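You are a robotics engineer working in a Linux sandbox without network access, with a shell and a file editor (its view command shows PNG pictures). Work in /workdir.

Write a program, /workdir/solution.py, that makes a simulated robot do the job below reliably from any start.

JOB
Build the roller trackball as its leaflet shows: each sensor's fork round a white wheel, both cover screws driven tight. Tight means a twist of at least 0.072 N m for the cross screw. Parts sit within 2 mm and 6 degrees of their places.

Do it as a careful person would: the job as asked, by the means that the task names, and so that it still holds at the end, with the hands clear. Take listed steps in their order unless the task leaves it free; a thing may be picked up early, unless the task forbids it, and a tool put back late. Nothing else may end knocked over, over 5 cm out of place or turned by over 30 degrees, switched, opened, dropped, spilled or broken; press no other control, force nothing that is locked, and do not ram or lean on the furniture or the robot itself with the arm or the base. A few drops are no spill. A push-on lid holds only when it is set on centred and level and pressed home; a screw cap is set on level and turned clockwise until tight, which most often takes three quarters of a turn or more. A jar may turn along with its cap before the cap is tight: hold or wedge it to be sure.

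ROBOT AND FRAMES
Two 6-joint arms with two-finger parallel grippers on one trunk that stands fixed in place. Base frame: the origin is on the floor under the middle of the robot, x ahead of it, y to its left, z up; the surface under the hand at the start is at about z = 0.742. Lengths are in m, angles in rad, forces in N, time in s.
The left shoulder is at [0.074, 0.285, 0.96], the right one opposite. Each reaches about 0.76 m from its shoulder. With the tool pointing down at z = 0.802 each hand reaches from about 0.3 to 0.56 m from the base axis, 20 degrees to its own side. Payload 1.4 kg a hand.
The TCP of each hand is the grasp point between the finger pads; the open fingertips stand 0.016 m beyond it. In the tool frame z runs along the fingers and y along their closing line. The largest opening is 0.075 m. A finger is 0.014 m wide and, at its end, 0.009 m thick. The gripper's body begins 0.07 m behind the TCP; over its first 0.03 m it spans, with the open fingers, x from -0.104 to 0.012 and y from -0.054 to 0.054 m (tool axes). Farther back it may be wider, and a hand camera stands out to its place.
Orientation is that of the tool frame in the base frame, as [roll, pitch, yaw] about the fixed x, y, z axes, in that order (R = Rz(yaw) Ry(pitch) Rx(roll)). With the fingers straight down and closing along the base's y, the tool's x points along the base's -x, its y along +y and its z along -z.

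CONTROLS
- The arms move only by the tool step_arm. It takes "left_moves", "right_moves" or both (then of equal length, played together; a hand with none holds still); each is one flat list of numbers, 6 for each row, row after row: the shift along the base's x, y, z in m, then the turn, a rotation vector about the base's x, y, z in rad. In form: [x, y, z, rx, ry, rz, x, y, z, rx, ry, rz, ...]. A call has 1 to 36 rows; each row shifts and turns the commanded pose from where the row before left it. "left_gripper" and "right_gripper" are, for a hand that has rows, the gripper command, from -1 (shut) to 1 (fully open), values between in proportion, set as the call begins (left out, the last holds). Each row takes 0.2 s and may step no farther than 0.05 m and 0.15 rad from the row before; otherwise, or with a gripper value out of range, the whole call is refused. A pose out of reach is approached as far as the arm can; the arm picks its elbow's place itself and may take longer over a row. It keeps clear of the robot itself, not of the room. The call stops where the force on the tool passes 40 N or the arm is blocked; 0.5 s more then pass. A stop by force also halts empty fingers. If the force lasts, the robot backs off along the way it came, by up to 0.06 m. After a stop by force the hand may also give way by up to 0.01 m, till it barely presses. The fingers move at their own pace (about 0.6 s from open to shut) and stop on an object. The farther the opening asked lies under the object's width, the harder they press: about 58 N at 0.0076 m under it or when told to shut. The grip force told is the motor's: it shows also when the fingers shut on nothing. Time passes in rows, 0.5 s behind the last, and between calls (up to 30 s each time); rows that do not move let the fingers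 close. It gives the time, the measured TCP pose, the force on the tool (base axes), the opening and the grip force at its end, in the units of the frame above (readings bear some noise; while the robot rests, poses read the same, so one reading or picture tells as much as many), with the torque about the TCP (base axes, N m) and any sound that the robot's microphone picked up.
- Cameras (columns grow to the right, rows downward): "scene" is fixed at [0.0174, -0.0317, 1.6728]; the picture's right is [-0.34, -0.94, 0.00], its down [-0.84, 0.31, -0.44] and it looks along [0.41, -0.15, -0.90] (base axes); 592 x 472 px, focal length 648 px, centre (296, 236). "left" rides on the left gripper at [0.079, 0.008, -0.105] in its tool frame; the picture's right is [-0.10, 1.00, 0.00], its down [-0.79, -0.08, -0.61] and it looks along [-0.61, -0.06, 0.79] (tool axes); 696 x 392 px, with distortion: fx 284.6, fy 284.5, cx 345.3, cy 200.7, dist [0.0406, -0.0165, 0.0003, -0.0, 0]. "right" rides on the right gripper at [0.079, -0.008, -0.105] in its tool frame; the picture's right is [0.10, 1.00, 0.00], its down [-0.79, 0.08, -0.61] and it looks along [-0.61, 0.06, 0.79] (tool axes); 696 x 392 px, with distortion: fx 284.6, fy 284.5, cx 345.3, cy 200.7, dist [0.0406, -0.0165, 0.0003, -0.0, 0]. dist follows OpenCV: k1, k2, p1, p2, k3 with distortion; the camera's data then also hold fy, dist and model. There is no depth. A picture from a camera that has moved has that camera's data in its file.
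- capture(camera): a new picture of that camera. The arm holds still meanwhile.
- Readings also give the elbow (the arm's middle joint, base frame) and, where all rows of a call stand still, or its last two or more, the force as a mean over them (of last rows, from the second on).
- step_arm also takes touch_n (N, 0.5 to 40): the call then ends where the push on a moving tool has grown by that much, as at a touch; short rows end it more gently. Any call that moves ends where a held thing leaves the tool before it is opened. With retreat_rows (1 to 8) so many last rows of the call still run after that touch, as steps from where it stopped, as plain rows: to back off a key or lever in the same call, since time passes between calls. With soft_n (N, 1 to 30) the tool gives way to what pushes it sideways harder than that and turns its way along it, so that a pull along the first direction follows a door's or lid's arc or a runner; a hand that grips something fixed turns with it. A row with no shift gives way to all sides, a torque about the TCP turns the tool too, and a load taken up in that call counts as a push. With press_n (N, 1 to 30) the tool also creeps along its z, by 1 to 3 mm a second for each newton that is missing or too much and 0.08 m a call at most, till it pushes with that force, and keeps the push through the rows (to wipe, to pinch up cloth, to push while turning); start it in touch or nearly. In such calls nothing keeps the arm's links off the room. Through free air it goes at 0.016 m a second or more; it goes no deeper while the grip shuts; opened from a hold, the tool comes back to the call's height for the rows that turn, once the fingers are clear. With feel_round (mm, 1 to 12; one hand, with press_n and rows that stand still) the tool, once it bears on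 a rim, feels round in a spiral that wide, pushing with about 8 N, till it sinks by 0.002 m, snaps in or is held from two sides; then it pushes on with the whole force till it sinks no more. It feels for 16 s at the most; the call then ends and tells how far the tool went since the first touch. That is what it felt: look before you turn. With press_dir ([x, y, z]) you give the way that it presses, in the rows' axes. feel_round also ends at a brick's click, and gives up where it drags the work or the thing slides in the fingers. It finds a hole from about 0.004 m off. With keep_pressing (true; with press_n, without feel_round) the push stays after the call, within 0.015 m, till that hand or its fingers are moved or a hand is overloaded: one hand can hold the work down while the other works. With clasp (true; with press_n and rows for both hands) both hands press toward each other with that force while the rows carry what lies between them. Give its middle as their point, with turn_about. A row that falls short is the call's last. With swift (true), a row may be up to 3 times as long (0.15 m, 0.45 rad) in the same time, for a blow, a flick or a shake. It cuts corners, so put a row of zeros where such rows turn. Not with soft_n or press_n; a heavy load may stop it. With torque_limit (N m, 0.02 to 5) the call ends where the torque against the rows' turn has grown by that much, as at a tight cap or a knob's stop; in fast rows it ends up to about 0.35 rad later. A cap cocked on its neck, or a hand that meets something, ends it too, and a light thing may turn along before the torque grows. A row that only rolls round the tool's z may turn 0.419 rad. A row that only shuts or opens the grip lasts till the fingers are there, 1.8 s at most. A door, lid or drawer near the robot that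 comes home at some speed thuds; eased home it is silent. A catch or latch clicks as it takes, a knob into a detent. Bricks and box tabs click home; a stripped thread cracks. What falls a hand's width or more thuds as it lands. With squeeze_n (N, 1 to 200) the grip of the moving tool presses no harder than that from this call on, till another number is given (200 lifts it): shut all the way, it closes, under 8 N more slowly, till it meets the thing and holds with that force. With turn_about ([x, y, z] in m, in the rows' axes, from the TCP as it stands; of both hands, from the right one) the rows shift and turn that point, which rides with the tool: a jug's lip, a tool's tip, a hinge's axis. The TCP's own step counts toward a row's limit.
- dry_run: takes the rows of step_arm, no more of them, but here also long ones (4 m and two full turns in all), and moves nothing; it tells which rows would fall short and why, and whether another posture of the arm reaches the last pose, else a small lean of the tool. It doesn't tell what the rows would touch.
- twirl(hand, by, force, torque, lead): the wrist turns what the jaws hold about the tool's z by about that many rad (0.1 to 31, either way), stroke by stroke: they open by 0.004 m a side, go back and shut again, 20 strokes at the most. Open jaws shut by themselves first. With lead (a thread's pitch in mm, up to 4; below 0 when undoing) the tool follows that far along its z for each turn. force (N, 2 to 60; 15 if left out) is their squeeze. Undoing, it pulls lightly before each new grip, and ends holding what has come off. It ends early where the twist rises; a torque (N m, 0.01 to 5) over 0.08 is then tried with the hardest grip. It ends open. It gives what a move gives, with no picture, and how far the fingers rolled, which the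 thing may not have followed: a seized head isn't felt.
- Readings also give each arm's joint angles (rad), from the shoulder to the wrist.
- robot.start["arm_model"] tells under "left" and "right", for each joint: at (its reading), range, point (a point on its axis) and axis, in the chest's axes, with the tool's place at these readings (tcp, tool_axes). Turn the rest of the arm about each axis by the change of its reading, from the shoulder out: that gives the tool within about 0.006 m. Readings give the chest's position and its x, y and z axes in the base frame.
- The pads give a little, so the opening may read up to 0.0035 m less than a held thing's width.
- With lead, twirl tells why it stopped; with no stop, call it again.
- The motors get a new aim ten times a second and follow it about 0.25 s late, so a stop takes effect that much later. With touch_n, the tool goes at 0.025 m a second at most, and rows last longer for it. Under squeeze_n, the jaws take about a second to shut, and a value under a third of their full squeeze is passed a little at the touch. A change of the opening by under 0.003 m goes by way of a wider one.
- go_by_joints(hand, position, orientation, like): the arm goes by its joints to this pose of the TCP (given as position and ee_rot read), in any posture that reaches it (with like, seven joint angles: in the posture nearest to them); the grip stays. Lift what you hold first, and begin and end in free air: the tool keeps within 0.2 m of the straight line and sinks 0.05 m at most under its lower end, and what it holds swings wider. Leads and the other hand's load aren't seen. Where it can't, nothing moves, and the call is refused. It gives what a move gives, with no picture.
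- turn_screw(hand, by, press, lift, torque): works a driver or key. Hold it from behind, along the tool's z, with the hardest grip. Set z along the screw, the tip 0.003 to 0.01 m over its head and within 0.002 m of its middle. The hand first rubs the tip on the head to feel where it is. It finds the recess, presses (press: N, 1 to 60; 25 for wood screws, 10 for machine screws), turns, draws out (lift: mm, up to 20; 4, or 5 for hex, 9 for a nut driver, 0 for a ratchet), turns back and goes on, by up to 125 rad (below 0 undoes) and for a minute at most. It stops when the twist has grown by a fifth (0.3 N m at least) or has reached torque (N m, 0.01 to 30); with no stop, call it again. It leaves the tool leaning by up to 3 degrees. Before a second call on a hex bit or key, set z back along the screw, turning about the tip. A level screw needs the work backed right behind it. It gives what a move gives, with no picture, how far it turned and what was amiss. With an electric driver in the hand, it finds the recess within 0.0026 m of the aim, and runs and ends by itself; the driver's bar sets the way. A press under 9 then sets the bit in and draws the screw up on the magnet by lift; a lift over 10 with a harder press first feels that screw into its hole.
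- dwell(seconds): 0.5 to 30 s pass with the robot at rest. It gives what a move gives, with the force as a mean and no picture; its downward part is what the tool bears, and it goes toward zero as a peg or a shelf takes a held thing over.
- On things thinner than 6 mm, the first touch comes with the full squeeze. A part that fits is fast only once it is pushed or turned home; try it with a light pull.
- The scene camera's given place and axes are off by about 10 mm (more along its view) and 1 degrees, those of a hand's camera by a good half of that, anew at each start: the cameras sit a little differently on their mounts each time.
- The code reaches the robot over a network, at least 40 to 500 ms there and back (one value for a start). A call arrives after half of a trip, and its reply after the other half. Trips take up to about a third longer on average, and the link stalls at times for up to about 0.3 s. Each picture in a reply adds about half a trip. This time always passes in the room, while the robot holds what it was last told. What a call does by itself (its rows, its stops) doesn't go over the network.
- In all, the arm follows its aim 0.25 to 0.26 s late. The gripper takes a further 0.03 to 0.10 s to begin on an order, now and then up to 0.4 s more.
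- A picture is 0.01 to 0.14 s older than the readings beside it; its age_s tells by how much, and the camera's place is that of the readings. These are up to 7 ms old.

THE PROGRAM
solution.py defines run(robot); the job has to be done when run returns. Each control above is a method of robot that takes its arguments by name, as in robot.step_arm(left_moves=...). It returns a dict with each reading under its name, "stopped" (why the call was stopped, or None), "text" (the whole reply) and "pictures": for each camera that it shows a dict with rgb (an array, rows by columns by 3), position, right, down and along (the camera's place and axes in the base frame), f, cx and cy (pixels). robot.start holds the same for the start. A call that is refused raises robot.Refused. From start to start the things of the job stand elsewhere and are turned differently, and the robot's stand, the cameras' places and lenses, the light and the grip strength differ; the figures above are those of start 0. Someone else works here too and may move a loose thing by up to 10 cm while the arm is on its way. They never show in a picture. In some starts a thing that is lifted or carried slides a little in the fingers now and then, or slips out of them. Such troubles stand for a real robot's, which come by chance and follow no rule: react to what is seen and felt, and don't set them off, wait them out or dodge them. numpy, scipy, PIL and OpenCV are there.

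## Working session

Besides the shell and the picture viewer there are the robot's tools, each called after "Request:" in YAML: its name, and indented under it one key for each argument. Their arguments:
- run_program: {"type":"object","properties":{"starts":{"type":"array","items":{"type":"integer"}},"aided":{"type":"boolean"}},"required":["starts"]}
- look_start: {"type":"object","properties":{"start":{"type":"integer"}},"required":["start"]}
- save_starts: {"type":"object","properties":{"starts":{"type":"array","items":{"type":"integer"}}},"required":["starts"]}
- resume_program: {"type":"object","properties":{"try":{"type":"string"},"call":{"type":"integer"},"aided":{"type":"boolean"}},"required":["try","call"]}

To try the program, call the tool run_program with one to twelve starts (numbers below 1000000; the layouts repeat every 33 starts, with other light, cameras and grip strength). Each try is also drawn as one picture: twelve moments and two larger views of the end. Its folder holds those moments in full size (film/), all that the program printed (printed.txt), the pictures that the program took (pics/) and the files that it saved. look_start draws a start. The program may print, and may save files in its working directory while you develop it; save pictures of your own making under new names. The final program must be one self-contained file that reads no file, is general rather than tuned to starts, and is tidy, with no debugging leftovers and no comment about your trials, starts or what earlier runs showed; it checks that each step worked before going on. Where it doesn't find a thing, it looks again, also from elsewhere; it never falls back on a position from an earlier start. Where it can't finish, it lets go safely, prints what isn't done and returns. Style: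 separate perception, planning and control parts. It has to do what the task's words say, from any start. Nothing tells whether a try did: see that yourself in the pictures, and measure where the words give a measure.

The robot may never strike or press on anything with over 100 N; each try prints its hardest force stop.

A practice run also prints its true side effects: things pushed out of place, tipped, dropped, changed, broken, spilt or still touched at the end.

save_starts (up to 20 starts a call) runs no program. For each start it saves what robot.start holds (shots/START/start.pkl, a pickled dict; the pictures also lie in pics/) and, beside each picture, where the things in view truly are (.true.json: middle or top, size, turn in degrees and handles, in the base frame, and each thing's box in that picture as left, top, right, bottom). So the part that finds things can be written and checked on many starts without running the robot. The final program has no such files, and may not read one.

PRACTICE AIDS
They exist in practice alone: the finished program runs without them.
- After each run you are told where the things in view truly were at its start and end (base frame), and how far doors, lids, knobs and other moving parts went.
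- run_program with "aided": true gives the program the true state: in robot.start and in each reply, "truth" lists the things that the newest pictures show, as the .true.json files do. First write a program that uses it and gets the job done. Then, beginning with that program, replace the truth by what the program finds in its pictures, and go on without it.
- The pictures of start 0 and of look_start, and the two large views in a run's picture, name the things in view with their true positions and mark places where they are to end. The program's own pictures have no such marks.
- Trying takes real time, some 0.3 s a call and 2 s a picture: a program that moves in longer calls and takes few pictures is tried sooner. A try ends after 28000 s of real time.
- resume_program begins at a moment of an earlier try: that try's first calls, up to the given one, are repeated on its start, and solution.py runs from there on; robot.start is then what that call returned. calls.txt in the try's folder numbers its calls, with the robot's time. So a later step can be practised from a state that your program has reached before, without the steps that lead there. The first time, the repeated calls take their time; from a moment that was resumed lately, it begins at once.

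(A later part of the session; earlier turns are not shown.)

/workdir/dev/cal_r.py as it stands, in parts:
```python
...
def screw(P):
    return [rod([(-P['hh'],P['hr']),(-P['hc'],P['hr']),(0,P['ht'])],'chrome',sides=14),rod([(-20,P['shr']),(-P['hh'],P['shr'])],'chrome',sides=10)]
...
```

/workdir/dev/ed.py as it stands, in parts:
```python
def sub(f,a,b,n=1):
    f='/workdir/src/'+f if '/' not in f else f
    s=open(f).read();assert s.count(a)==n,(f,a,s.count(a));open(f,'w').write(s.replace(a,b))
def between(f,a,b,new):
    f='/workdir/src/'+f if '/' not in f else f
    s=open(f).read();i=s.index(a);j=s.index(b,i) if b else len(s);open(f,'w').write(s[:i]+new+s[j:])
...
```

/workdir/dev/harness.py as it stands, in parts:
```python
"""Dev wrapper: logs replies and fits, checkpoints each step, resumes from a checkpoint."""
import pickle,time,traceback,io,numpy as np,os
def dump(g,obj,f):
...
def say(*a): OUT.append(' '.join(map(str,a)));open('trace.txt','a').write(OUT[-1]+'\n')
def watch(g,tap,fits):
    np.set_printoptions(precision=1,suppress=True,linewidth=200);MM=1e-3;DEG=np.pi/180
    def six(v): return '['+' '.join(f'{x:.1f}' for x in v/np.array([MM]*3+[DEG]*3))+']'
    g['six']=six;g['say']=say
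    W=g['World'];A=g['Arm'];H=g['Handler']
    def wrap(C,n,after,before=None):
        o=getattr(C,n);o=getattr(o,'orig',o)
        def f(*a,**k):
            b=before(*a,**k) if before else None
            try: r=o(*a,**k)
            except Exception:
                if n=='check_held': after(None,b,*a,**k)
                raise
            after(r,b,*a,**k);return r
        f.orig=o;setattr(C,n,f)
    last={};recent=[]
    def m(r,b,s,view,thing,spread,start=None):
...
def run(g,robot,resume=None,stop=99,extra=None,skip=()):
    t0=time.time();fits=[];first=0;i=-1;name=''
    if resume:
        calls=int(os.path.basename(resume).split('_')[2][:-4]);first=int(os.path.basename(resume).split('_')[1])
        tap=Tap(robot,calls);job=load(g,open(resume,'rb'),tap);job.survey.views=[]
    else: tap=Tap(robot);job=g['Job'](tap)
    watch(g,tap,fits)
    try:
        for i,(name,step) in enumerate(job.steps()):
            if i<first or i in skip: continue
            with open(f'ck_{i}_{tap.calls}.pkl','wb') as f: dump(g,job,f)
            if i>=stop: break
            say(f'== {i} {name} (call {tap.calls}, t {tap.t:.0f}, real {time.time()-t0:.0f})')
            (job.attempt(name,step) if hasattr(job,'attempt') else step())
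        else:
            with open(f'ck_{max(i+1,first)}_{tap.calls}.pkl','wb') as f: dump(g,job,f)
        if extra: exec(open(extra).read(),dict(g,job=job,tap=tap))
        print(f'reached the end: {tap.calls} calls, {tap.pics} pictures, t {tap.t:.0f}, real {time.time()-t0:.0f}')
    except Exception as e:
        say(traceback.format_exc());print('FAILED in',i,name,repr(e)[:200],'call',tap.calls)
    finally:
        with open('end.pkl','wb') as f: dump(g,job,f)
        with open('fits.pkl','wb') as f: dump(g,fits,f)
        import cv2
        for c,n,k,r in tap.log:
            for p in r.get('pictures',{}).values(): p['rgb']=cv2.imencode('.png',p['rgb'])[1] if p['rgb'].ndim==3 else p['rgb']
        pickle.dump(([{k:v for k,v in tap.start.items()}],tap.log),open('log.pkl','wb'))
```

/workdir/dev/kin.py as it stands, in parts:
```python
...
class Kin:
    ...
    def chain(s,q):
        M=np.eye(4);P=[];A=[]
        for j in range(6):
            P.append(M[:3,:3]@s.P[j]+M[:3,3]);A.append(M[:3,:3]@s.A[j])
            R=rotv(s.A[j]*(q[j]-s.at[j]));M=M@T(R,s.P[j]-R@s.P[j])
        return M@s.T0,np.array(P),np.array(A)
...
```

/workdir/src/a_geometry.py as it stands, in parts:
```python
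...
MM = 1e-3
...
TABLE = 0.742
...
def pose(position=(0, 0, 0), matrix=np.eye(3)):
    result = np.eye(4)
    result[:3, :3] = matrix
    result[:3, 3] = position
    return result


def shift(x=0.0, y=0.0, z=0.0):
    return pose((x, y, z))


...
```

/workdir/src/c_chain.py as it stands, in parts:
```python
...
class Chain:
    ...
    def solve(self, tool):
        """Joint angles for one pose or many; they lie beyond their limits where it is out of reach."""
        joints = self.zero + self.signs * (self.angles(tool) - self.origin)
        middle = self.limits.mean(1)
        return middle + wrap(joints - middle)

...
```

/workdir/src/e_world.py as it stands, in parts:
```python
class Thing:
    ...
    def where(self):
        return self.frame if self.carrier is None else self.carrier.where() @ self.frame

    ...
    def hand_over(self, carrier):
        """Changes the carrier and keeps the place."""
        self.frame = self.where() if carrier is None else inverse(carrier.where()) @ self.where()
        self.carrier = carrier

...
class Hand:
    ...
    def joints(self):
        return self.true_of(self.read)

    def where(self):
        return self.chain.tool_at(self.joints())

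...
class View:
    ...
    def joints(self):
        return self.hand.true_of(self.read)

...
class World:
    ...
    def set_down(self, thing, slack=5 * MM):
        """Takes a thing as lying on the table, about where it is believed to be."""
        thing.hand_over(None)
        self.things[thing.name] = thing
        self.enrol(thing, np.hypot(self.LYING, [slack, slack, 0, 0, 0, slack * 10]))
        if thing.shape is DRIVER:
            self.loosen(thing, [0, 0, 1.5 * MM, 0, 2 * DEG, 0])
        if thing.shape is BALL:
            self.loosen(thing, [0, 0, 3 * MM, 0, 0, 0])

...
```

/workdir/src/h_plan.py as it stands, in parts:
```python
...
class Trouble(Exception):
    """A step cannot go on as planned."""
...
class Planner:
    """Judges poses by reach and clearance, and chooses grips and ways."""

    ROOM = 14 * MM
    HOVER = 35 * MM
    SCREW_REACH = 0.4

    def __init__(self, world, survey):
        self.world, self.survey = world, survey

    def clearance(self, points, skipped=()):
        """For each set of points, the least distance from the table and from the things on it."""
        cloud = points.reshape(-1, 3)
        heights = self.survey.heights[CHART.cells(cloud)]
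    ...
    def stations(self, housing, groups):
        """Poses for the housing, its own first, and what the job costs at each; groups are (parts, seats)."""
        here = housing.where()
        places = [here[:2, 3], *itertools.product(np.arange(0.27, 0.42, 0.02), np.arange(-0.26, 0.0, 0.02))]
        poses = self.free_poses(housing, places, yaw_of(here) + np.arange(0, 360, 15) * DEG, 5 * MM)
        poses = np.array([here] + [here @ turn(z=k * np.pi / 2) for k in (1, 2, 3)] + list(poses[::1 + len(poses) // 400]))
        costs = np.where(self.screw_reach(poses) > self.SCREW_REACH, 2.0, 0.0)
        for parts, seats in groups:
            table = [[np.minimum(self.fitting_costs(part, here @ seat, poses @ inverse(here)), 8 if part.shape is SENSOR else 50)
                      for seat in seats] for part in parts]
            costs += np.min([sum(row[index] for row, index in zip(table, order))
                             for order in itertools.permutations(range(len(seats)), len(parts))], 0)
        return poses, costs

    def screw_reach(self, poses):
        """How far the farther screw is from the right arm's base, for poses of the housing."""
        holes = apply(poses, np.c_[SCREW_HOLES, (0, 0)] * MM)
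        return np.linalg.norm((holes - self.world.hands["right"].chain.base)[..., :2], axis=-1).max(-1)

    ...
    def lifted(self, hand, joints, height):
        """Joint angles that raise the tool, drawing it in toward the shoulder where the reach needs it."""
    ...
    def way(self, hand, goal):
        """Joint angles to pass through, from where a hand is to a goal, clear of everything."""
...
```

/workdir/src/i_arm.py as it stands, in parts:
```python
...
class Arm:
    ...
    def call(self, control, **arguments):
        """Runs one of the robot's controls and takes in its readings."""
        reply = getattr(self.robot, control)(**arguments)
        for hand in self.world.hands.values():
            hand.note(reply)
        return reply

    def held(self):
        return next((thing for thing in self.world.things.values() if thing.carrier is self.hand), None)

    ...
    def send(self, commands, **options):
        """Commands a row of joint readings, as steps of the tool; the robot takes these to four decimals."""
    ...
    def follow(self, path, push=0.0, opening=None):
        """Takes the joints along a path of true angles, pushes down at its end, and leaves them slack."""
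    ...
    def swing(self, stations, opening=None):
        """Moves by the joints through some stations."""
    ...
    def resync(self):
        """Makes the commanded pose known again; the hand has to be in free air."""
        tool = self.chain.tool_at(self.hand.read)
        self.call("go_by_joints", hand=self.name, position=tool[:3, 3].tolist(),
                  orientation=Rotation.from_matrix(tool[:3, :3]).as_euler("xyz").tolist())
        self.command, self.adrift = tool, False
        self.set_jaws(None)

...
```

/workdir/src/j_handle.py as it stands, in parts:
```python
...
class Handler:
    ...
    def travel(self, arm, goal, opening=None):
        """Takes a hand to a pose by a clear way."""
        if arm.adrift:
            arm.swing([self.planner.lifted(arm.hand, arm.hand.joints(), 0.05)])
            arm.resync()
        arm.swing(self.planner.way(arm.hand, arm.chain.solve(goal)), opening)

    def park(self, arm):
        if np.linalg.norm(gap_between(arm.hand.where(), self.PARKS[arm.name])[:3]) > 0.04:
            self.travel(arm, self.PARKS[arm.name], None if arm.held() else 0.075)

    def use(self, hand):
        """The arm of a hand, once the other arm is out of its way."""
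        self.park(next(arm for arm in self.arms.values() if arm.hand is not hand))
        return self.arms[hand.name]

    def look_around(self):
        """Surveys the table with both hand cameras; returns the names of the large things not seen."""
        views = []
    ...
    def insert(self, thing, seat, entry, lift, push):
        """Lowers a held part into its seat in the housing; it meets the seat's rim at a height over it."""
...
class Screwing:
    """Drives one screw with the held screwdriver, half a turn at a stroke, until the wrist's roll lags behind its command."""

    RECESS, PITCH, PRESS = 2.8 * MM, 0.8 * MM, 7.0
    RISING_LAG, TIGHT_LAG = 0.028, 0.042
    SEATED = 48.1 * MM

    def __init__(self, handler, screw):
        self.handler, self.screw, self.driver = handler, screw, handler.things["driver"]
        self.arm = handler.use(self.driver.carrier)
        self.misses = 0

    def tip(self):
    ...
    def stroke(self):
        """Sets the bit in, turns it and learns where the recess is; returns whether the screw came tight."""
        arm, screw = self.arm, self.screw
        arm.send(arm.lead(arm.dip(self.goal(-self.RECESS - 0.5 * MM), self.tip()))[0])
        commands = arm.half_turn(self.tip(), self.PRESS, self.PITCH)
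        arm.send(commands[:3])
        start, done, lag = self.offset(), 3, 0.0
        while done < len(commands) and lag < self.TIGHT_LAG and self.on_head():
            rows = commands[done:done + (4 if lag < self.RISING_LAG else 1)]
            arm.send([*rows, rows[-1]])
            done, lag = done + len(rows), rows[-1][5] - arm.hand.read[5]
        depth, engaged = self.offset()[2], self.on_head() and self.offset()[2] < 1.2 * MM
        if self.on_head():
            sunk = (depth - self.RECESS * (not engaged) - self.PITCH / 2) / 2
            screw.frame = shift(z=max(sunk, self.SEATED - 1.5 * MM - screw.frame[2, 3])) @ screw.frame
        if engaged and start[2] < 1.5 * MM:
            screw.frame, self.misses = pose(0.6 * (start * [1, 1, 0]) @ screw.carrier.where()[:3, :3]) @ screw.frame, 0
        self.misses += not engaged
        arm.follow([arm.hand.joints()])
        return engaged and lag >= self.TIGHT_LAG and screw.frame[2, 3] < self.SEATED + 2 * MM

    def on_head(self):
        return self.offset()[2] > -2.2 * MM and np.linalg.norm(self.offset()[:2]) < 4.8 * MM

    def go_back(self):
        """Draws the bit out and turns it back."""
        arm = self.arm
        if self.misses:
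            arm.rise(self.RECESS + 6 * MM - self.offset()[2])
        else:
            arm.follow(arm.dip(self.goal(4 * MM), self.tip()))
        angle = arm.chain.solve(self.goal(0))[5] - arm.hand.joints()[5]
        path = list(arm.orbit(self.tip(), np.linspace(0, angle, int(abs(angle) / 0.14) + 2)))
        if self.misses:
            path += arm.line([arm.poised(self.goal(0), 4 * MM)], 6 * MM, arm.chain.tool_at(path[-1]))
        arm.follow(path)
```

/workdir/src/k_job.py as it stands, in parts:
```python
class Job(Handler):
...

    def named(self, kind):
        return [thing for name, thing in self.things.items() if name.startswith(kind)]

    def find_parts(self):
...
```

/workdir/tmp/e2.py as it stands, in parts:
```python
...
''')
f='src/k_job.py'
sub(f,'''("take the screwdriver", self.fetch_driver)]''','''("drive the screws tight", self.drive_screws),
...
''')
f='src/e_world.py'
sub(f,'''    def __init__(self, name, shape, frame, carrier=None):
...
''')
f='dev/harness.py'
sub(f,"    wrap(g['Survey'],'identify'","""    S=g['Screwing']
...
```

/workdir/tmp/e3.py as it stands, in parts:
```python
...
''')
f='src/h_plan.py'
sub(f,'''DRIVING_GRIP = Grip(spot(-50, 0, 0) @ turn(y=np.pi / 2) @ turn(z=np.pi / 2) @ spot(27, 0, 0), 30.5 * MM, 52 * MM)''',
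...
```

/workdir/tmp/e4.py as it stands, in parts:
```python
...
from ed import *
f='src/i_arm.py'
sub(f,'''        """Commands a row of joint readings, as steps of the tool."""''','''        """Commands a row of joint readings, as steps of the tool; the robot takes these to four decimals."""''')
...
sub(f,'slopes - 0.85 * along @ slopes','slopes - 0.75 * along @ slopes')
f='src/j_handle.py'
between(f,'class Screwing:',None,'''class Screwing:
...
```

View /workdir/runs/035_start4/film.png

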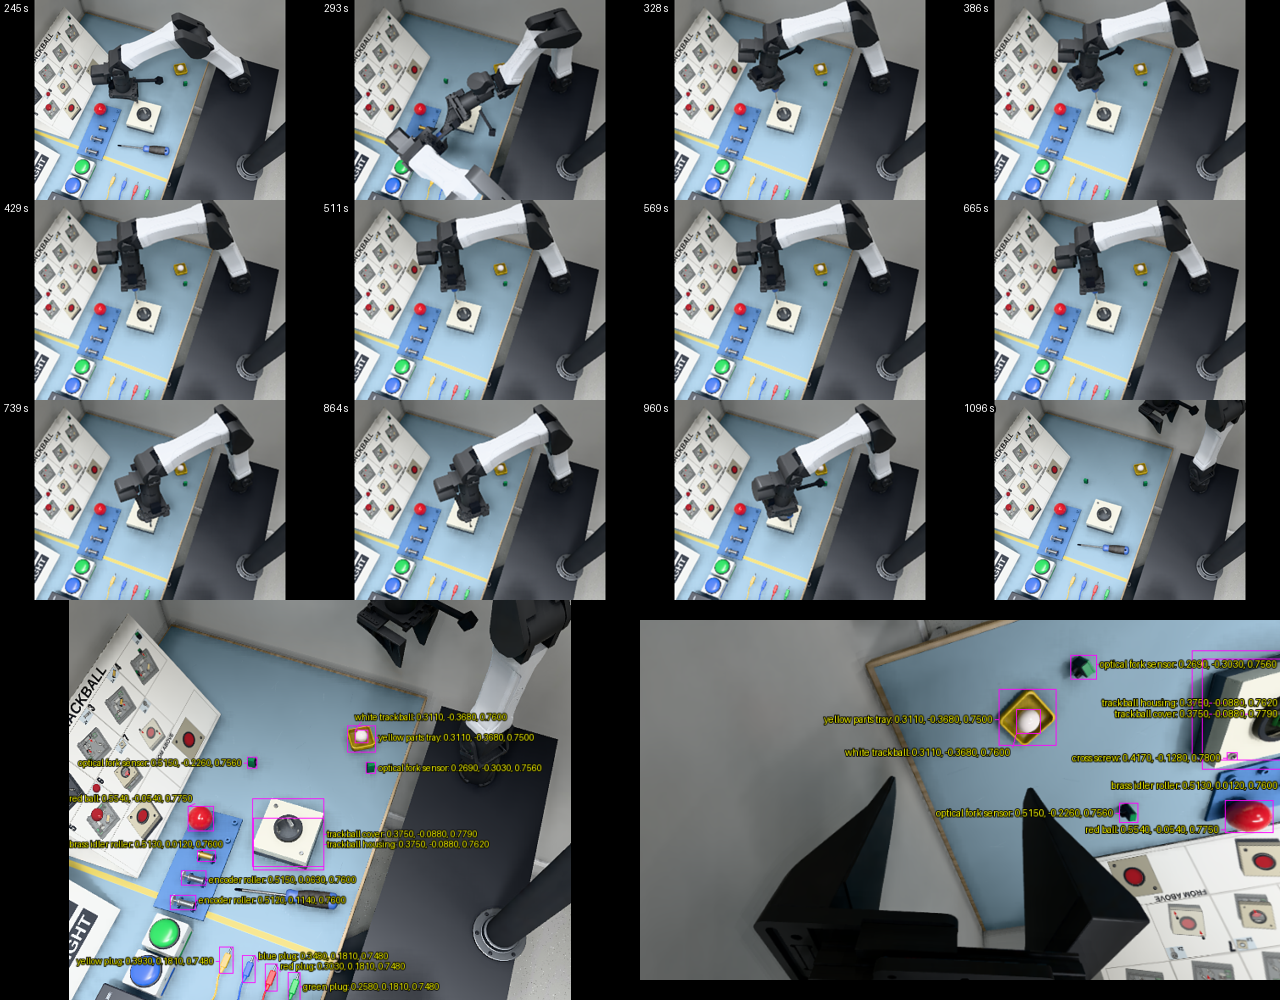

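```bash
cd /workdir && cat > tmp/e5.py <<'EOF'
import sys;sys.path.insert(0,'dev')
from ed import *
f='src/j_handle.py'
between(f,'        start, done, lag = self.offset(), 3, 0.0','    def go_back(self','''        start, done, lag = self.offset(), 3, 0.0

        def on_head():
            offset = self.offset()
            return offset[2] > -2.2 * MM and np.linalg.norm(start[:2]) < 3.5 * MM and np.linalg.norm((offset - start)[:2]) < 8 * MM

        while done < len(commands) and lag < self.TIGHT_LAG and on_head():
            rows = commands[done:done + (4 if lag < self.RISING_LAG else 1)]
            arm.send([*rows, rows[-1]])
            done, lag = done + len(rows), rows[-1][5] - arm.hand.read[5]
        depth, engaged = self.offset()[2], on_head() and self.offset()[2] < 1.2 * MM
        if on_head():
            sunk = (depth - self.RECESS * (not engaged) - self.PITCH / 2) / 2
            screw.frame = shift(z=max(sunk, self.SEATED - 1.5 * MM - screw.frame[2, 3])) @ screw.frame
        if engaged and start[2] < 1.5 * MM:
            screw.frame, self.misses = pose(0.6 * (start * [1, 1, 0]) @ screw.carrier.where()[:3, :3]) @ screw.frame, 0
        self.misses += not engaged
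        arm.follow([arm.hand.joints()])
        return engaged and lag >= self.TIGHT_LAG and screw.frame[2, 3] < self.SEATED + 2 * MM

''')
sub(f,'RISING_LAG, TIGHT_LAG = 0.028, 0.042','RISING_LAG, TIGHT_LAG = 0.03, 0.044')
sub(f,'''        if arm.adrift:
            arm.swing([self.planner.lifted(arm.hand, arm.hand.joints(), 0.05)])
            arm.resync()
        arm.swing(self.planner.way(arm.hand, arm.chain.solve(goal)), opening)
''','''        arm.swing(self.planner.way(arm.hand, arm.chain.solve(goal)), opening)

    def regain(self, arm):
        """After a trouble: notes whether the hand has lost its load, and brings it into free air."""
        thing = arm.held()
        if thing and arm.hand.opening < 0.55 * thing.grip.width:
            thing.hand_over(None)
            thing.lost = True
        if arm.adrift or arm.hand.where()[2, 3] < TABLE + 0.07:
            arm.swing([self.planner.lifted(arm.hand, arm.hand.joints(), 0.05)])
        if arm.adrift:
            arm.resync()
''')
f='src/i_arm.py'
sub(f,'''        reply = getattr(self.robot, control)(**arguments)
''','''        try:
            reply = getattr(self.robot, control)(**arguments)
        except self.robot.Refused as refusal:
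            raise Trouble(str(refusal)) from None
''')
f='src/h_plan.py'
sub(f,'np.where(self.screw_reach(poses) > self.SCREW_REACH, 2.0, 0.0)','(np.maximum(self.screw_reach(poses) - self.SCREW_REACH, 0) / 0.018) ** 2')
sub(f,'SCREW_REACH = 0.4','SCREW_REACH = 0.385')
f='src/k_job.py'
sub(f,'''    def named(self, kind):''','''    def attempt(self, name, step):
        """Runs a step, again after each trouble; returns whether it was done."""
        for count in range(5):
            try:
                if count:
                    self.recover()
                step()
                return True
            except Trouble as trouble:
                print(f"{name}: {trouble}")
        return False

    def recover(self):
        """Brings the hands into free air, and finds again what is no longer where it was."""
        for arm in 2 * list(self.arms.values()):
            self.regain(arm)
        lost = [thing for thing in self.things.values() if thing.lost]
        for thing in lost:
            del self.things[thing.name]
        if lost:
            self.find_parts()

    def named(self, kind):''')
f='dev/harness.py'
sub(f,"            (job.attempt(name,step) if hasattr(job,'attempt') else step())","            if not job.attempt(name,step): raise RuntimeError('gave up')")
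sub(f,"    g['six']=six;g['say']=say\n","""    g['six']=six;g['say']=say
    def pr(*a):
        say(f'!! #{tap.calls}',*a);print(f'#{tap.calls}',*a)
        if sys.exc_info()[0]: say(''.join(traceback.format_tb(sys.exc_info()[2])[1:]))
    g['print']=pr
""")
sub(f,"import pickle,time,","import sys,pickle,time,")
f='src/e_world.py'
sub(f,'''        self.things[thing.name] = thing
''','''        self.things[thing.name], thing.lost = thing, False
''')
EOF
python tmp/e5.py; dev/build.sh 'dict(stop=8)'; cat tmp/t12.py
```

```text
import sys;sys.path.insert(0,'/workdir/dev')
from layout import *
import time
for s in map(int,sys.argv[1:]):
    W,S,P=layout(s);T=W.things
    H=T['housing'];out=f'{s:2d} ({H.frame[0,3]:.2f},{H.frame[1,3]:.2f},{yaw_of(H.frame)/DEG:4.0f})';t0=time.time()
    G=[([T['encoder 1'],T['encoder 2']],ENCODER_SEATS),([T['idler']],[IDLER_SEAT]),([T['sensor 1'],T['sensor 2']],SENSOR_SEATS)]
    poses,costs=P.stations(H,G);c,h,g,k=P.transfer(H,poses,costs,.05);out+=f' n{len(poses):3d} stay {costs[0]:4.0f} best {costs.min():4.1f} mv {c:4.1f}'
    if c+3<costs[0]: H.frame=poses[k];out+=f' {h.name[0]}({H.frame[0,3]:.2f},{H.frame[1,3]:.2f},{yaw_of(H.frame)/DEG:4.0f})'
    else: out+=' '*19
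    out+=f' {time.time()-t0:2.0f}s'
    for parts,seats in G:
        seats=list(seats)
        tab={(p.name,i):P.transfer(p,[H.frame@st@y for y in symmetries_of(p.shape)]) for p in parts for i,st in enumerate(seats)}
        o=min(itertools.permutations(range(len(seats))),key=lambda o:sum(min(tab[p.name,i][0],20) for p,i in zip(parts,o)))
        for p,i in zip(parts,o):
            c,h,g,k=tab[p.name,i]
            if c>8 and p.shape is SENSOR:
                ps,ex=P.relay(p,H.frame@seats[i]);c,h,g,k=P.transfer(p,ps,ex);out+='|R'
            else: out+='| '
            out+=f'{h.name[0]}{c:4.1f}' if h else 'NONE '
            p.carrier,p.frame=H,seats[i]
    print(out,f'r {P.screw_reach(H.frame):.2f}',flush=True)
```

```bash
cd /workdir && (OMP_NUM_THREADS=1 python tmp/t12.py $(seq 0 2 32) > tmp/o1.txt 2>&1 & OMP_NUM_THREADS=1 python tmp/t12.py $(seq 1 2 31) > tmp/o2.txt 2>&1; wait); sort -n tmp/o1.txt tmp/o2.txt
```

```text
 0 (0.25,-0.12,-170) n260 stay   33 best 22.3 mv 23.0 r(0.33,-0.12, 130) 13s| r 4.5| r 5.0| r 7.4| r 3.5| r 4.5 r 0.36
 1 (0.24,-0.14, -12) n132 stay  117 best 22.6 mv 24.4 r(0.41,-0.26,  18) 13s| r 4.5| r 4.8| r 6.7| r 4.6| r 7.0 r 0.40
 2 (0.39,-0.07,-168) n252 stay   73 best 28.8 mv 29.9 r(0.39,-0.10, -33)  6s| l 8.2| r 4.7| r 6.6| r 3.6| r 4.0 r 0.41
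 3 (0.23,-0.02, 165) n 44 stay  121 best 25.3 mv 25.7 r(0.27,-0.02,-120)  8s| l 4.7| r 5.0| r 7.9| r 4.9|Rr 7.7 r 0.40
 4 (0.38,-0.09,   4) n252 stay   25 best 24.9 mv 24.9                    11s| l 4.5| l 4.6| r 6.6| r 5.5| r 3.6 r 0.40
 5 (0.32,-0.07,  17) n224 stay   31 best 23.4 mv 23.4 r(0.37,-0.10, -13) 12s| l 4.6| l 4.6| r 6.6| r 4.4| r 3.3 r 0.37
 6 (0.34,-0.01, -96) n172 stay   95 best 28.2 mv 28.5 l(0.35,-0.06,  -6) 10s| l 4.5| l 4.6| r 6.6|RNONE | r 4.5 r 0.38
 7 (0.30,-0.01,-177) n124 stay   76 best 26.9 mv 27.4 l(0.33,-0.02, -12) 12s| l 4.6| l 4.6| l 6.9| r 3.6| r 5.8 r 0.41
 8 (0.38,-0.11,  80) n232 stay   29 best 22.7 mv 23.0 r(0.37,-0.14,   5) 12s| l 4.6| r 4.5| r 6.6| r 4.4| r 3.8 r 0.38
 9 (0.36,-0.13,-180) n188 stay   69 best 23.8 mv 24.1 r(0.37,-0.14, 120) 12s| r 4.9| r 4.5| r 6.6| r 3.9| r 4.8 r 0.39
10 (0.30,-0.10,  95) n252 stay   73 best 22.4 mv 22.8 r(0.35,-0.10,   5) 14s| l 4.5| r 4.6| r 6.6| r 4.4| r 3.4 r 0.37
11 (0.53,-0.33, 118) n  8 stay  100 best 74.5 mv 74.6 r(0.53,-0.33,  88) 11s| r 7.4| r 4.5| r 6.7| r 4.5| r 3.5 r 0.51
12 (0.27,-0.11, -91) n124 stay   74 best 22.5 mv 22.8 l(0.27,-0.08,-151) 13s| l 4.9| r 4.8| r 8.3| r 3.3| r 4.0 r 0.33
13 (0.30,-0.07,-154) n288 stay   23 best 22.1 mv 22.4                    11s| l 4.9| r 5.0| r 6.6| r 3.6| r 3.6 r 0.36
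14 (0.37,-0.09,  97) n124 stay   38 best 29.7 mv 30.1 r(0.37,-0.10,  -8)  9s| l 7.1| r 4.6| r 6.6| r 4.4| r 7.1 r 0.38
15 (0.39,-0.01, -91) n120 stay  109 best 27.3 mv 27.6 r(0.37,-0.06,  -1)  9s| l 4.6| l 4.6| r 6.6| l 4.4| r 6.2 r 0.40
16 (0.25,-0.01,   2) n276 stay   78 best 27.0 mv 27.0 r(0.35,-0.06,   2) 10s| l 4.5| r 4.6| r 6.6| l 4.4|RNONE  r 0.39
17 (0.36,-0.06, -83) n116 stay   80 best 27.6 mv 27.8 r(0.35,-0.08,   7)  9s| l 5.6| r 7.0| r 6.6| r 3.5| r 4.9 r 0.38
18 (0.31,-0.02,-112) n212 stay   39 best 24.8 mv 25.1 l(0.35,-0.04,  -7) 12s| l 4.6| l 4.6| l 6.9| r 4.6| r 3.6 r 0.40
19 (0.31,-0.02,  -1) n370 stay   77 best 31.7 mv 31.7 r(0.35,-0.06,  -1) 11s| l 4.6| l 4.6| r 6.6|RNONE |RNONE  r 0.39
20 (0.32,-0.10,  94) n320 stay   70 best 23.7 mv 23.9 l(0.33,-0.10, 109)  9s| r 4.7| r 4.5| r 6.7| r 4.5| r 4.6 r 0.39
21 (0.30,-0.03, 156) n136 stay   34 best 28.2 mv 28.8 l(0.33,-0.04,  -9)  8s| l 4.8| l 4.6| r 6.6|RNONE | r 5.3 r 0.39
22 (0.28,-0.02,   0) n236 stay   71 best 24.1 mv 24.2 r(0.33,-0.10, -60) 11s| l 4.5| l 4.9| l 7.6| r 4.9| r 4.9 r 0.38
23 (0.32,-0.02, -43) n184 stay   31 best 24.2 mv 24.3 r(0.33,-0.06,  32) 10s| l 4.5| r 4.5| r 6.6| l 3.6| r 4.0 r 0.40
24 (0.23,-0.10,  22) n208 stay  124 best 26.8 mv 26.8 r(0.31,-0.16, -38) 10s| l 4.5| l 4.7| NONE |RNONE | r 3.7 r 0.31
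25 (0.34,-0.08, -66) n152 stay   31 best 27.3 mv 27.4 r(0.35,-0.08,   9)  9s| l 4.6| l 7.0| r 7.6| r 4.3| r 3.6 r 0.38
26 (0.26,-0.01,  98) n 92 stay   78 best 23.3 mv 24.4 r(0.29,-0.02,-157) 14s| l 5.3| r 4.7| l 6.7|Rl 4.5| r 4.5 r 0.38
27 (0.31,-0.02, 118) n240 stay   31 best 22.7 mv 22.9 r(0.31,-0.04,-152) 14s| l 5.0| r 4.8| r 6.6| r 3.9| r 3.6 r 0.39
28 (0.31,-0.02, -92) n 80 stay   78 best 26.6 mv 26.8 l(0.33,-0.04, -17) 11s| l 4.5| l 4.6| r 6.6| r 4.9| l 7.9 r 0.39
29 (0.34,-0.01,  82) n 68 stay   48 best 25.8 mv 26.0 l(0.34,-0.01,   7) 10s| l 4.7| l 4.5| l 6.9| r 4.5| r 3.6 r 0.41
30 (0.30,-0.06, -14) n402 stay   72 best 23.9 mv 24.0 r(0.33,-0.08, -44) 11s| l 4.5| l 4.8| r 7.6| r 3.8| r 5.2 r 0.39
31 (0.33,-0.03,  12) n168 stay   30 best 27.5 mv 27.5                    11s| l 6.4| l 4.5| r 6.6| r 3.9|Rr 9.3 r 0.40
32 (0.34,-0.03, -84) n228 stay   82 best 27.1 mv 27.3 l(0.33,-0.06, -24) 10s| l 4.5| l 4.7| r 6.6| r 3.4|Rr 5.7 r 0.39
```

Request:
run_program:
  starts: [0,1,2,3,5,8,9,10]
  aided: true

```text
start 0: the program ran to its end; ended at 740 s after 301 calls; force stops 0; side effects: tb cover is still touched; picture: runs/036_start0/film.png
truly, at the start (base frame, m): trackball housing middle [0.252, -0.121, 0.762], turned -170.0 degrees; encoder roller middle [0.455, 0.003, 0.76], turned -85.0 degrees; encoder roller middle [0.46, -0.048, 0.76], turned -85.0 degrees; brass idler roller middle [0.459, -0.099, 0.76], turned -85.0 degrees; optical fork sensor middle [0.405, -0.294, 0.756], turned -95.0 degrees; optical fork sensor middle [0.455, -0.341, 0.756], turned 134.0 degrees; red ball middle [0.501, -0.164, 0.775], turned 95.0 degrees; trackball cover middle [0.275, -0.279, 0.757], turned -102.0 degrees; cross screw middle [0.435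, -0.148, 0.758], turned 95.0 degrees; cross screw middle [0.439, -0.19, 0.758], turned 95.0 degrees; blue screwdriver middle [0.285, -0.005, 0.757], turned -8.0 degrees; white trackball middle [0.348, -0.402, 0.76], turned 75.0 degrees; blue plug middle [0.298, 0.131, 0.748], turned -90.0 degrees; red plug middle [0.253, 0.131, 0.748], turned -90.0 degrees; yellow parts tray middle [0.348, -0.402, 0.75], turned 75.0 degrees; yellow plug middle [0.343, 0.131, 0.748], turned -90.0 degrees
truly, at the end (base frame, m): trackball housing middle [0.345, -0.133, 0.762], turned 115.0 degrees; encoder roller middle [0.32, -0.138, 0.76], turned 25.0 degrees; encoder roller middle [0.361, -0.153, 0.76], turned -65.0 degrees; brass idler roller middle [0.354, -0.11, 0.76], turned -110.0 degrees; optical fork sensor middle [0.385, -0.156, 0.762], turned -153.0 degrees; red ball middle [0.345, -0.133, 0.78], turned 59.0 degrees; trackball cover middle [0.346, -0.134, 0.83], turned -54.0 degrees; cross screw middle [0.435, -0.148, 0.758], turned 95.0 degrees; cross screw middle [0.439, -0.189, 0.758], turned 95.0 degrees; roller rest middle [0.47, -0.088, 0.751], turned -85.0 degrees; blue screwdriver middle [0.285, -0.005, 0.757], turned -8.0 degrees; white trackball middle [0.348, -0.402, 0.76], turned 75.0 degrees; yellow plug middle [0.343, 0.131, 0.748], turned -90.0 degrees; blue plug middle [0.298, 0.131, 0.748], turned -90.0 degrees; yellow parts tray middle [0.348, -0.402, 0.75], turned 75.0 degrees; red plug middle [0.253, 0.131, 0.748], turned -90.0 degrees
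#37 place the housing: stopped in row 12 (right hand): the held thing left the tool; the commanded pose is now the measured one
#257 put the cover on: the housing is not where it was expected
#276 put the cover on: cannot see the cover
#279 put the cover on: the housing is not where it was expected
#298 put the cover on: cannot see the cover
#301 put the cover on: the housing is not where it was expected
FAILED in 6 put the cover on RuntimeError('gave up') call 301

start 1: the program ran to its end; ended at 154 s after 56 calls; force stops 0; side effects: none; picture: runs/036_start1/film.png
truly, at the start (base frame, m): trackball housing middle [0.244, -0.144, 0.762], turned -12.0 degrees; encoder roller middle [0.41, 0.021, 0.76], turned -88.0 degrees; encoder roller middle [0.411, -0.03, 0.76], turned -88.0 degrees; brass idler roller middle [0.407, -0.081, 0.76], turned -88.0 degrees; optical fork sensor middle [0.296, -0.361, 0.756], turned 156.0 degrees; optical fork sensor middle [0.345, -0.303, 0.756], turned -42.0 degrees; red ball middle [0.445, -0.149, 0.775], turned 92.0 degrees; trackball cover middle [0.203, -0.291, 0.757], turned 180.0 degrees; cross screw middle [0.38, -0.128, 0.758], turned 92.0 degrees; cross screw middle [0.381, -0.17, 0.758], turned 92.0 degrees; yellow plug middle [0.293, 0.131, 0.748], turned -90.0 degrees; blue plug middle [0.248, 0.131, 0.748], turned -90.0 degrees; wiring chart middle [0.619, 0.325, 0.875], turned -90.0 degrees; trackball leaflet middle [0.613, -0.223, 0.875], turned -96.0 degrees; roller rest middle [0.418, -0.071, 0.751], turned -88.0 degrees; blue screwdriver middle [0.244, -0.008, 0.757], turned -19.0 degrees
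truly, at the end (base frame, m): trackball housing middle [0.23, -0.185, 0.774], turned 6.0 degrees; encoder roller middle [0.41, 0.021, 0.76], turned -88.0 degrees; encoder roller middle [0.411, -0.03, 0.76], turned -88.0 degrees; brass idler roller middle [0.407, -0.081, 0.76], turned -88.0 degrees; optical fork sensor middle [0.296, -0.361, 0.756], turned 156.0 degrees; optical fork sensor middle [0.345, -0.303, 0.756], turned -42.0 degrees; red ball middle [0.445, -0.149, 0.775], turned 92.0 degrees; trackball cover middle [0.202, -0.293, 0.757], turned 179.0 degrees; cross screw middle [0.38, -0.128, 0.758], turned 92.0 degrees; cross screw middle [0.381, -0.17, 0.758], turned 92.0 degrees; roller rest middle [0.418, -0.071, 0.751], turned -88.0 degrees; blue screwdriver middle [0.244, -0.008, 0.757], turned -19.0 degrees; wiring chart middle [0.619, 0.325, 0.875], turned -90.0 degrees; trackball leaflet middle [0.613, -0.223, 0.875], turned -96.0 degrees
#35 place the housing: the housing does not sit in the hand as expected
#37 place the housing: the housing is not where it was expected
#56 place the housing: cannot see the housing
FAILED in 1 place the housing KeyError('housing') call 56

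start 2: the program ran to its end; ended at 853 s after 364 calls; force stops 0; side effects: tb cover is still touched; picture: runs/036_start2/film.png
truly, at the start (base frame, m): trackball housing middle [0.385, -0.073, 0.762], turned -168.0 degrees; encoder roller middle [0.565, -0.012, 0.76], turned -93.0 degrees; encoder roller middle [0.563, -0.063, 0.76], turned -93.0 degrees; brass idler roller middle [0.554, -0.113, 0.76], turned -93.0 degrees; optical fork sensor middle [0.544, -0.339, 0.756], turned -63.0 degrees; optical fork sensor middle [0.423, -0.369, 0.756], turned -156.0 degrees; red ball middle [0.587, -0.183, 0.775], turned 87.0 degrees; trackball cover middle [0.37, -0.238, 0.757], turned 172.0 degrees; cross screw middle [0.524, -0.158, 0.758], turned 87.0 degrees; cross screw middle [0.522, -0.2, 0.758], turned 87.0 degrees; white trackball middle [0.314, -0.364, 0.76], turned 73.0 degrees; yellow parts tray middle [0.314, -0.364, 0.75], turned 73.0 degrees; blue screwdriver middle [0.407, 0.072, 0.757], turned 10.0 degrees; green plug middle [0.308, 0.181, 0.748], turned -90.0 degrees; red plug middle [0.353, 0.181, 0.748], turned -90.0 degrees; blue plug middle [0.398, 0.181, 0.748], turned -90.0 degrees
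truly, at the end (base frame, m): trackball housing middle [0.34, -0.101, 0.762], turned -63.0 degrees; encoder roller middle [0.365, -0.095, 0.76], turned -153.0 degrees; optical fork sensor middle [0.387, -0.109, 0.762], turned -63.0 degrees; optical fork sensor middle [0.299, -0.08, 0.762], turned 26.0 degrees; red ball middle [0.34, -0.101, 0.78], turned 23.0 degrees; trackball cover middle [0.339, -0.103, 0.834], turned -64.0 degrees; cross screw middle [0.524, -0.158, 0.758], turned 87.0 degrees; cross screw middle [0.522, -0.2, 0.758], turned 87.0 degrees; blue screwdriver middle [0.407, 0.072, 0.757], turned 10.0 degrees; roller rest middle [0.567, -0.104, 0.751], turned -93.0 degrees; blue plug middle [0.398, 0.181, 0.748], turned -90.0 degrees; yellow plug middle [0.443, 0.181, 0.748], turned -90.0 degrees; trackball leaflet middle [0.749, -0.104, 0.875], turned -93.0 degrees
#207 fit the sensors: the sensor 2 does not go into its seat
#320 put the cover on: the housing is not where it was expected
#339 put the cover on: cannot see the cover
#342 put the cover on: the housing is not where it was expected
#361 put the cover on: cannot see the cover
#364 put the cover on: the housing is not where it was expected
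FAILED in 6 put the cover on RuntimeError('gave up') call 364

start 3: the program ran to its end; ended at 998 s after 488 calls; force stops 0; side effects: none; picture: runs/036_start3/film.png
truly, at the start (base frame, m): trackball housing middle [0.227, -0.023, 0.762], turned 165.0 degrees; encoder roller middle [0.418, 0.128, 0.76], turned -88.0 degrees; encoder roller middle [0.42, 0.077, 0.76], turned -88.0 degrees; brass idler roller middle [0.416, 0.026, 0.76], turned -88.0 degrees; optical fork sensor middle [0.431, -0.201, 0.756], turned 50.0 degrees; optical fork sensor middle [0.331, -0.058, 0.756], turned 172.0 degrees; red ball middle [0.455, -0.041, 0.775], turned 92.0 degrees; trackball cover middle [0.261, -0.181, 0.757], turned -106.0 degrees; cross screw middle [0.39, -0.021, 0.758], turned 92.0 degrees; cross screw middle [0.392, -0.063, 0.758], turned 92.0 degrees; blue screwdriver middle [0.247, 0.123, 0.757], turned 9.0 degrees; roller rest middle [0.428, 0.036, 0.751], turned -88.0 degrees; yellow plug middle [0.293, 0.231, 0.748], turned -90.0 degrees; blue plug middle [0.248, 0.231, 0.748], turned -90.0 degrees; red plug middle [0.203, 0.231, 0.748], turned -90.0 degrees; white trackball middle [0.333, -0.315, 0.76], turned 58.0 degrees
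truly, at the end (base frame, m): trackball housing middle [0.268, -0.015, 0.762], turned -135.0 degrees; encoder roller middle [0.281, -0.037, 0.76], turned 135.0 degrees; encoder roller middle [0.28, 0.007, 0.76], turned 45.0 degrees; brass idler roller middle [0.243, -0.015, 0.76], turned 0.0 degrees; optical fork sensor middle [0.275, -0.061, 0.762], turned -135.0 degrees; optical fork sensor middle [0.276, 0.031, 0.762], turned -45.0 degrees; red ball middle [0.268, -0.015, 0.78], turned 94.0 degrees; trackball cover middle [0.268, -0.015, 0.779], turned -135.0 degrees; cross screw middle [0.21, -0.015, 0.785], turned 44.0 degrees; cross screw middle [0.325, -0.015, 0.785], turned 105.0 degrees; blue screwdriver middle [0.247, 0.123, 0.757], turned 9.0 degrees; roller rest middle [0.428, 0.036, 0.751], turned -88.0 degrees; red plug middle [0.203, 0.231, 0.748], turned -90.0 degrees; blue plug middle [0.248, 0.231, 0.748], turned -90.0 degrees; yellow plug middle [0.293, 0.231, 0.748], turned -90.0 degrees; white trackball middle [0.333, -0.315, 0.76], turned 58.0 degrees
#140 fit the encoder rollers: the encoder roller 2 does not go into its seat
#192 fit the encoder rollers: the encoder roller 2 does not go into its seat
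#243 fit the encoder rollers: the encoder roller 2 does not go into its seat
#336 fit the sensors: the sensor 1 does not sit in the hand as expected
reached the end: 488 calls, 131 pictures, t 998, real 1170

start 5: the program ran to its end; ended at 469 s after 185 calls; force stops 0; side effects: tb idler is still touched; picture: runs/036_start5/film.png
truly, at the start (base frame, m): trackball housing middle [0.321, -0.067, 0.762], turned 17.0 degrees; encoder roller middle [0.526, 0.083, 0.76], turned -89.0 degrees; encoder roller middle [0.527, 0.032, 0.76], turned -89.0 degrees; brass idler roller middle [0.523, -0.019, 0.76], turned -89.0 degrees; optical fork sensor middle [0.454, -0.176, 0.756], turned 133.0 degrees; optical fork sensor middle [0.48, -0.218, 0.756], turned -64.0 degrees; red ball middle [0.56, -0.087, 0.775], turned 91.0 degrees; trackball cover middle [0.326, -0.235, 0.757], turned -95.0 degrees; cross screw middle [0.497, -0.108, 0.758], turned 91.0 degrees; blue screwdriver middle [0.33, 0.074, 0.757], turned -22.0 degrees; red plug middle [0.303, 0.181, 0.748], turned -90.0 degrees; blue plug middle [0.348, 0.181, 0.748], turned -90.0 degrees; green plug middle [0.258, 0.181, 0.748], turned -90.0 degrees; yellow plug middle [0.393, 0.181, 0.748], turned -90.0 degrees; white trackball middle [0.305, -0.37, 0.76], turned 119.0 degrees; yellow parts tray middle [0.305, -0.37, 0.75], turned 119.0 degrees
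truly, at the end (base frame, m): trackball housing middle [0.321, -0.067, 0.762], turned 17.0 degrees; encoder roller middle [0.3, -0.08, 0.76], turned -163.0 degrees; encoder roller middle [0.319, -0.042, 0.76], turned -73.0 degrees; brass idler roller middle [0.342, -0.079, 0.791], turned -34.0 degrees; optical fork sensor middle [0.454, -0.176, 0.756], turned 133.0 degrees; optical fork sensor middle [0.48, -0.218, 0.756], turned -64.0 degrees; red ball middle [0.56, -0.087, 0.775], turned 91.0 degrees; trackball cover middle [0.326, -0.235, 0.757], turned -95.0 degrees; cross screw middle [0.496, -0.066, 0.758], turned 91.0 degrees; cross screw middle [0.497, -0.108, 0.758], turned 91.0 degrees; blue screwdriver middle [0.33, 0.074, 0.757], turned -22.0 degrees; roller rest middle [0.534, -0.009, 0.751], turned -89.0 degrees; blue plug middle [0.348, 0.181, 0.748], turned -90.0 degrees; red plug middle [0.303, 0.181, 0.748], turned -90.0 degrees; yellow plug middle [0.393, 0.181, 0.748], turned -90.0 degrees; green plug middle [0.258, 0.181, 0.748], turned -90.0 degrees
#93 fit the idler roller: the housing is not where it was expected
#116 fit the idler roller: the housing is not where it was expected
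#139 fit the idler roller: the housing is not where it was expected
#162 fit the idler roller: the housing is not where it was expected
#185 fit the idler roller: the housing is not where it was expected
FAILED in 3 fit the idler roller RuntimeError('gave up') call 185

start 8: the program ran to its end; ended at 167 s after 59 calls; force stops 0; side effects: none; picture: runs/036_start8/film.png
truly, at the start (base frame, m): trackball housing middle [0.375, -0.112, 0.762], turned 80.0 degrees; encoder roller middle [0.511, 0.003, 0.76], turned -85.0 degrees; encoder roller middle [0.516, -0.048, 0.76], turned -85.0 degrees; brass idler roller middle [0.515, -0.099, 0.76], turned -85.0 degrees; optical fork sensor middle [0.425, -0.228, 0.756], turned 44.0 degrees; optical fork sensor middle [0.473, -0.258, 0.756], turned 13.0 degrees; red ball middle [0.557, -0.164, 0.775], turned 95.0 degrees; trackball cover middle [0.297, -0.277, 0.757], turned 10.0 degrees; cross screw middle [0.495, -0.19, 0.758], turned 95.0 degrees; blue screwdriver middle [0.328, 0.018, 0.757], turned 5.0 degrees; green plug middle [0.258, 0.131, 0.748], turned -90.0 degrees; red plug middle [0.303, 0.131, 0.748], turned -90.0 degrees; blue plug middle [0.348, 0.131, 0.748], turned -90.0 degrees; yellow plug middle [0.393, 0.131, 0.748], turned -90.0 degrees; white trackball middle [0.454, -0.393, 0.76], turned 83.0 degrees; yellow parts tray middle [0.454, -0.393, 0.75], turned 83.0 degrees
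truly, at the end (base frame, m): trackball housing middle [0.37, -0.109, 0.762], turned 88.0 degrees; encoder roller middle [0.511, 0.003, 0.76], turned -85.0 degrees; encoder roller middle [0.516, -0.048, 0.76], turned -85.0 degrees; brass idler roller middle [0.515, -0.099, 0.76], turned -85.0 degrees; optical fork sensor middle [0.425, -0.228, 0.756], turned 44.0 degrees; optical fork sensor middle [0.473, -0.258, 0.756], turned 13.0 degrees; red ball middle [0.557, -0.164, 0.775], turned 95.0 degrees; trackball cover middle [0.297, -0.277, 0.757], turned 10.0 degrees; cross screw middle [0.491, -0.148, 0.758], turned 95.0 degrees; cross screw middle [0.495, -0.19, 0.758], turned 95.0 degrees; yellow plug middle [0.393, 0.131, 0.748], turned -90.0 degrees; blue plug middle [0.348, 0.131, 0.748], turned -90.0 degrees; red plug middle [0.303, 0.131, 0.748], turned -90.0 degrees; blue screwdriver middle [0.328, 0.018, 0.757], turned 5.0 degrees; green plug middle [0.258, 0.131, 0.748], turned -90.0 degrees; white trackball middle [0.454, -0.393, 0.76], turned 83.0 degrees
#38 place the housing: the housing does not sit in the hand as expected
#40 place the housing: the housing is not where it was expected
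#59 place the housing: cannot see the housing
#59 fit the encoder rollers: there is no room or reach to move the encoder roller 1
#59 fit the encoder rollers: there is no room or reach to move the encoder roller 1
#59 fit the encoder rollers: there is no room or reach to move the encoder roller 1
#59 fit the encoder rollers: there is no room or reach to move the encoder roller 1
#59 fit the encoder rollers: there is no room or reach to move the encoder roller 1
FAILED in 2 fit the encoder rollers RuntimeError('gave up') call 59

start 9: the program ran to its end; ended at 616 s after 261 calls; force stops 0; side effects: none; picture: runs/036_start9/film.png
truly, at the start (base frame, m): trackball housing middle [0.364, -0.132, 0.762], turned -180.0 degrees; encoder roller middle [0.523, -0.022, 0.76], turned -91.0 degrees; encoder roller middle [0.522, -0.073, 0.76], turned -91.0 degrees; brass idler roller middle [0.515, -0.124, 0.76], turned -91.0 degrees; optical fork sensor middle [0.471, -0.323, 0.756], turned 10.0 degrees; optical fork sensor middle [0.561, -0.308, 0.756], turned 146.0 degrees; red ball middle [0.55, -0.193, 0.775], turned 89.0 degrees; trackball cover middle [0.343, -0.284, 0.757], turned -75.0 degrees; cross screw middle [0.486, -0.17, 0.758], turned 89.0 degrees; cross screw middle [0.485, -0.212, 0.758], turned 89.0 degrees; blue screwdriver middle [0.338, 0.006, 0.757], turned 16.0 degrees; green plug middle [0.258, 0.131, 0.748], turned -90.0 degrees; red plug middle [0.303, 0.131, 0.748], turned -90.0 degrees; blue plug middle [0.348, 0.131, 0.748], turned -90.0 degrees; yellow plug middle [0.393, 0.131, 0.748], turned -90.0 degrees; white trackball middle [0.467, -0.385, 0.76], turned 64.0 degrees
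truly, at the end (base frame, m): trackball housing middle [0.335, -0.105, 0.762], turned 135.0 degrees; encoder roller middle [0.314, -0.118, 0.76], turned 45.0 degrees; encoder roller middle [0.357, -0.118, 0.76], turned -45.0 degrees; brass idler roller middle [0.335, -0.081, 0.76], turned -90.0 degrees; optical fork sensor middle [0.289, -0.113, 0.762], turned 137.0 degrees; red ball middle [0.335, -0.105, 0.779], turned 120.0 degrees; trackball cover middle [0.335, -0.105, 0.779], turned -45.0 degrees; cross screw middle [0.335, -0.047, 0.785], turned 151.0 degrees; cross screw middle [0.336, -0.163, 0.785], turned 106.0 degrees; blue screwdriver middle [0.338, 0.006, 0.757], turned 16.0 degrees; blue plug middle [0.348, 0.131, 0.748], turned -90.0 degrees; red plug middle [0.303, 0.131, 0.748], turned -90.0 degrees; yellow plug middle [0.393, 0.131, 0.748], turned -90.0 degrees; green plug middle [0.258, 0.131, 0.748], turned -90.0 degrees; roller rest middle [0.527, -0.114, 0.751], turned -91.0 degrees; trackball leaflet middle [0.734, -0.137, 0.875], turned -94.0 degrees
reached the end: 261 calls, 69 pictures, t 615, real 727

start 10: the program ran to its end; ended at 698 s after 314 calls; force stops 0; side effects: tb cover is still touched; picture: runs/036_start10/film.png
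truly, at the start (base frame, m): trackball housing middle [0.298, -0.096, 0.762], turned 95.0 degrees; encoder roller middle [0.482, -0.014, 0.76], turned -96.0 degrees; encoder roller middle [0.477, -0.065, 0.76], turned -96.0 degrees; brass idler roller middle [0.466, -0.115, 0.76], turned -96.0 degrees; optical fork sensor middle [0.45, -0.265, 0.756], turned 101.0 degrees; optical fork sensor middle [0.425, -0.338, 0.756], turned -49.0 degrees; red ball middle [0.495, -0.187, 0.775], turned 84.0 degrees; trackball cover middle [0.288, -0.243, 0.757], turned -92.0 degrees; cross screw middle [0.434, -0.159, 0.758], turned 84.0 degrees; cross screw middle [0.43, -0.201, 0.758], turned 84.0 degrees; blue screwdriver middle [0.284, 0.043, 0.757], turned -8.0 degrees; red plug middle [0.253, 0.181, 0.748], turned -90.0 degrees; blue plug middle [0.298, 0.181, 0.748], turned -90.0 degrees; green plug middle [0.208, 0.181, 0.748], turned -90.0 degrees; yellow plug middle [0.343, 0.181, 0.748], turned -90.0 degrees; white trackball middle [0.287, -0.387, 0.76], turned 77.0 degrees
truly, at the end (base frame, m): trackball housing middle [0.34, -0.103, 0.762], turned 21.0 degrees; encoder roller middle [0.319, -0.117, 0.76], turned -159.0 degrees; encoder roller middle [0.337, -0.078, 0.76], turned 111.0 degrees; brass idler roller middle [0.362, -0.113, 0.76], turned -24.0 degrees; optical fork sensor middle [0.314, -0.142, 0.762], turned 111.0 degrees; optical fork sensor middle [0.352, -0.058, 0.762], turned 21.0 degrees; red ball middle [0.34, -0.103, 0.779], turned 150.0 degrees; trackball cover middle [0.338, -0.103, 0.834], turned -168.0 degrees; cross screw middle [0.434, -0.158, 0.758], turned 84.0 degrees; cross screw middle [0.43, -0.2, 0.758], turned 84.0 degrees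; roller rest middle [0.479, -0.107, 0.751], turned -96.0 degrees; blue screwdriver middle [0.284, 0.043, 0.757], turned -8.0 degrees; white trackball middle [0.287, -0.387, 0.76], turned 77.0 degrees; yellow plug middle [0.343, 0.181, 0.748], turned -90.0 degrees; blue plug middle [0.298, 0.181, 0.748], turned -90.0 degrees; yellow parts tray middle [0.287, -0.387, 0.75], turned 77.0 degrees
#195 fit the sensors: the sensor 2 is not where it was expected
#270 put the cover on: the housing is not where it was expected
#289 put the cover on: cannot see the cover
#292 put the cover on: the housing is not where it was expected
#311 put the cover on: cannot see the cover
#314 put the cover on: the housing is not where it was expected
FAILED in 6 put the cover on RuntimeError('gave up') call 314
```

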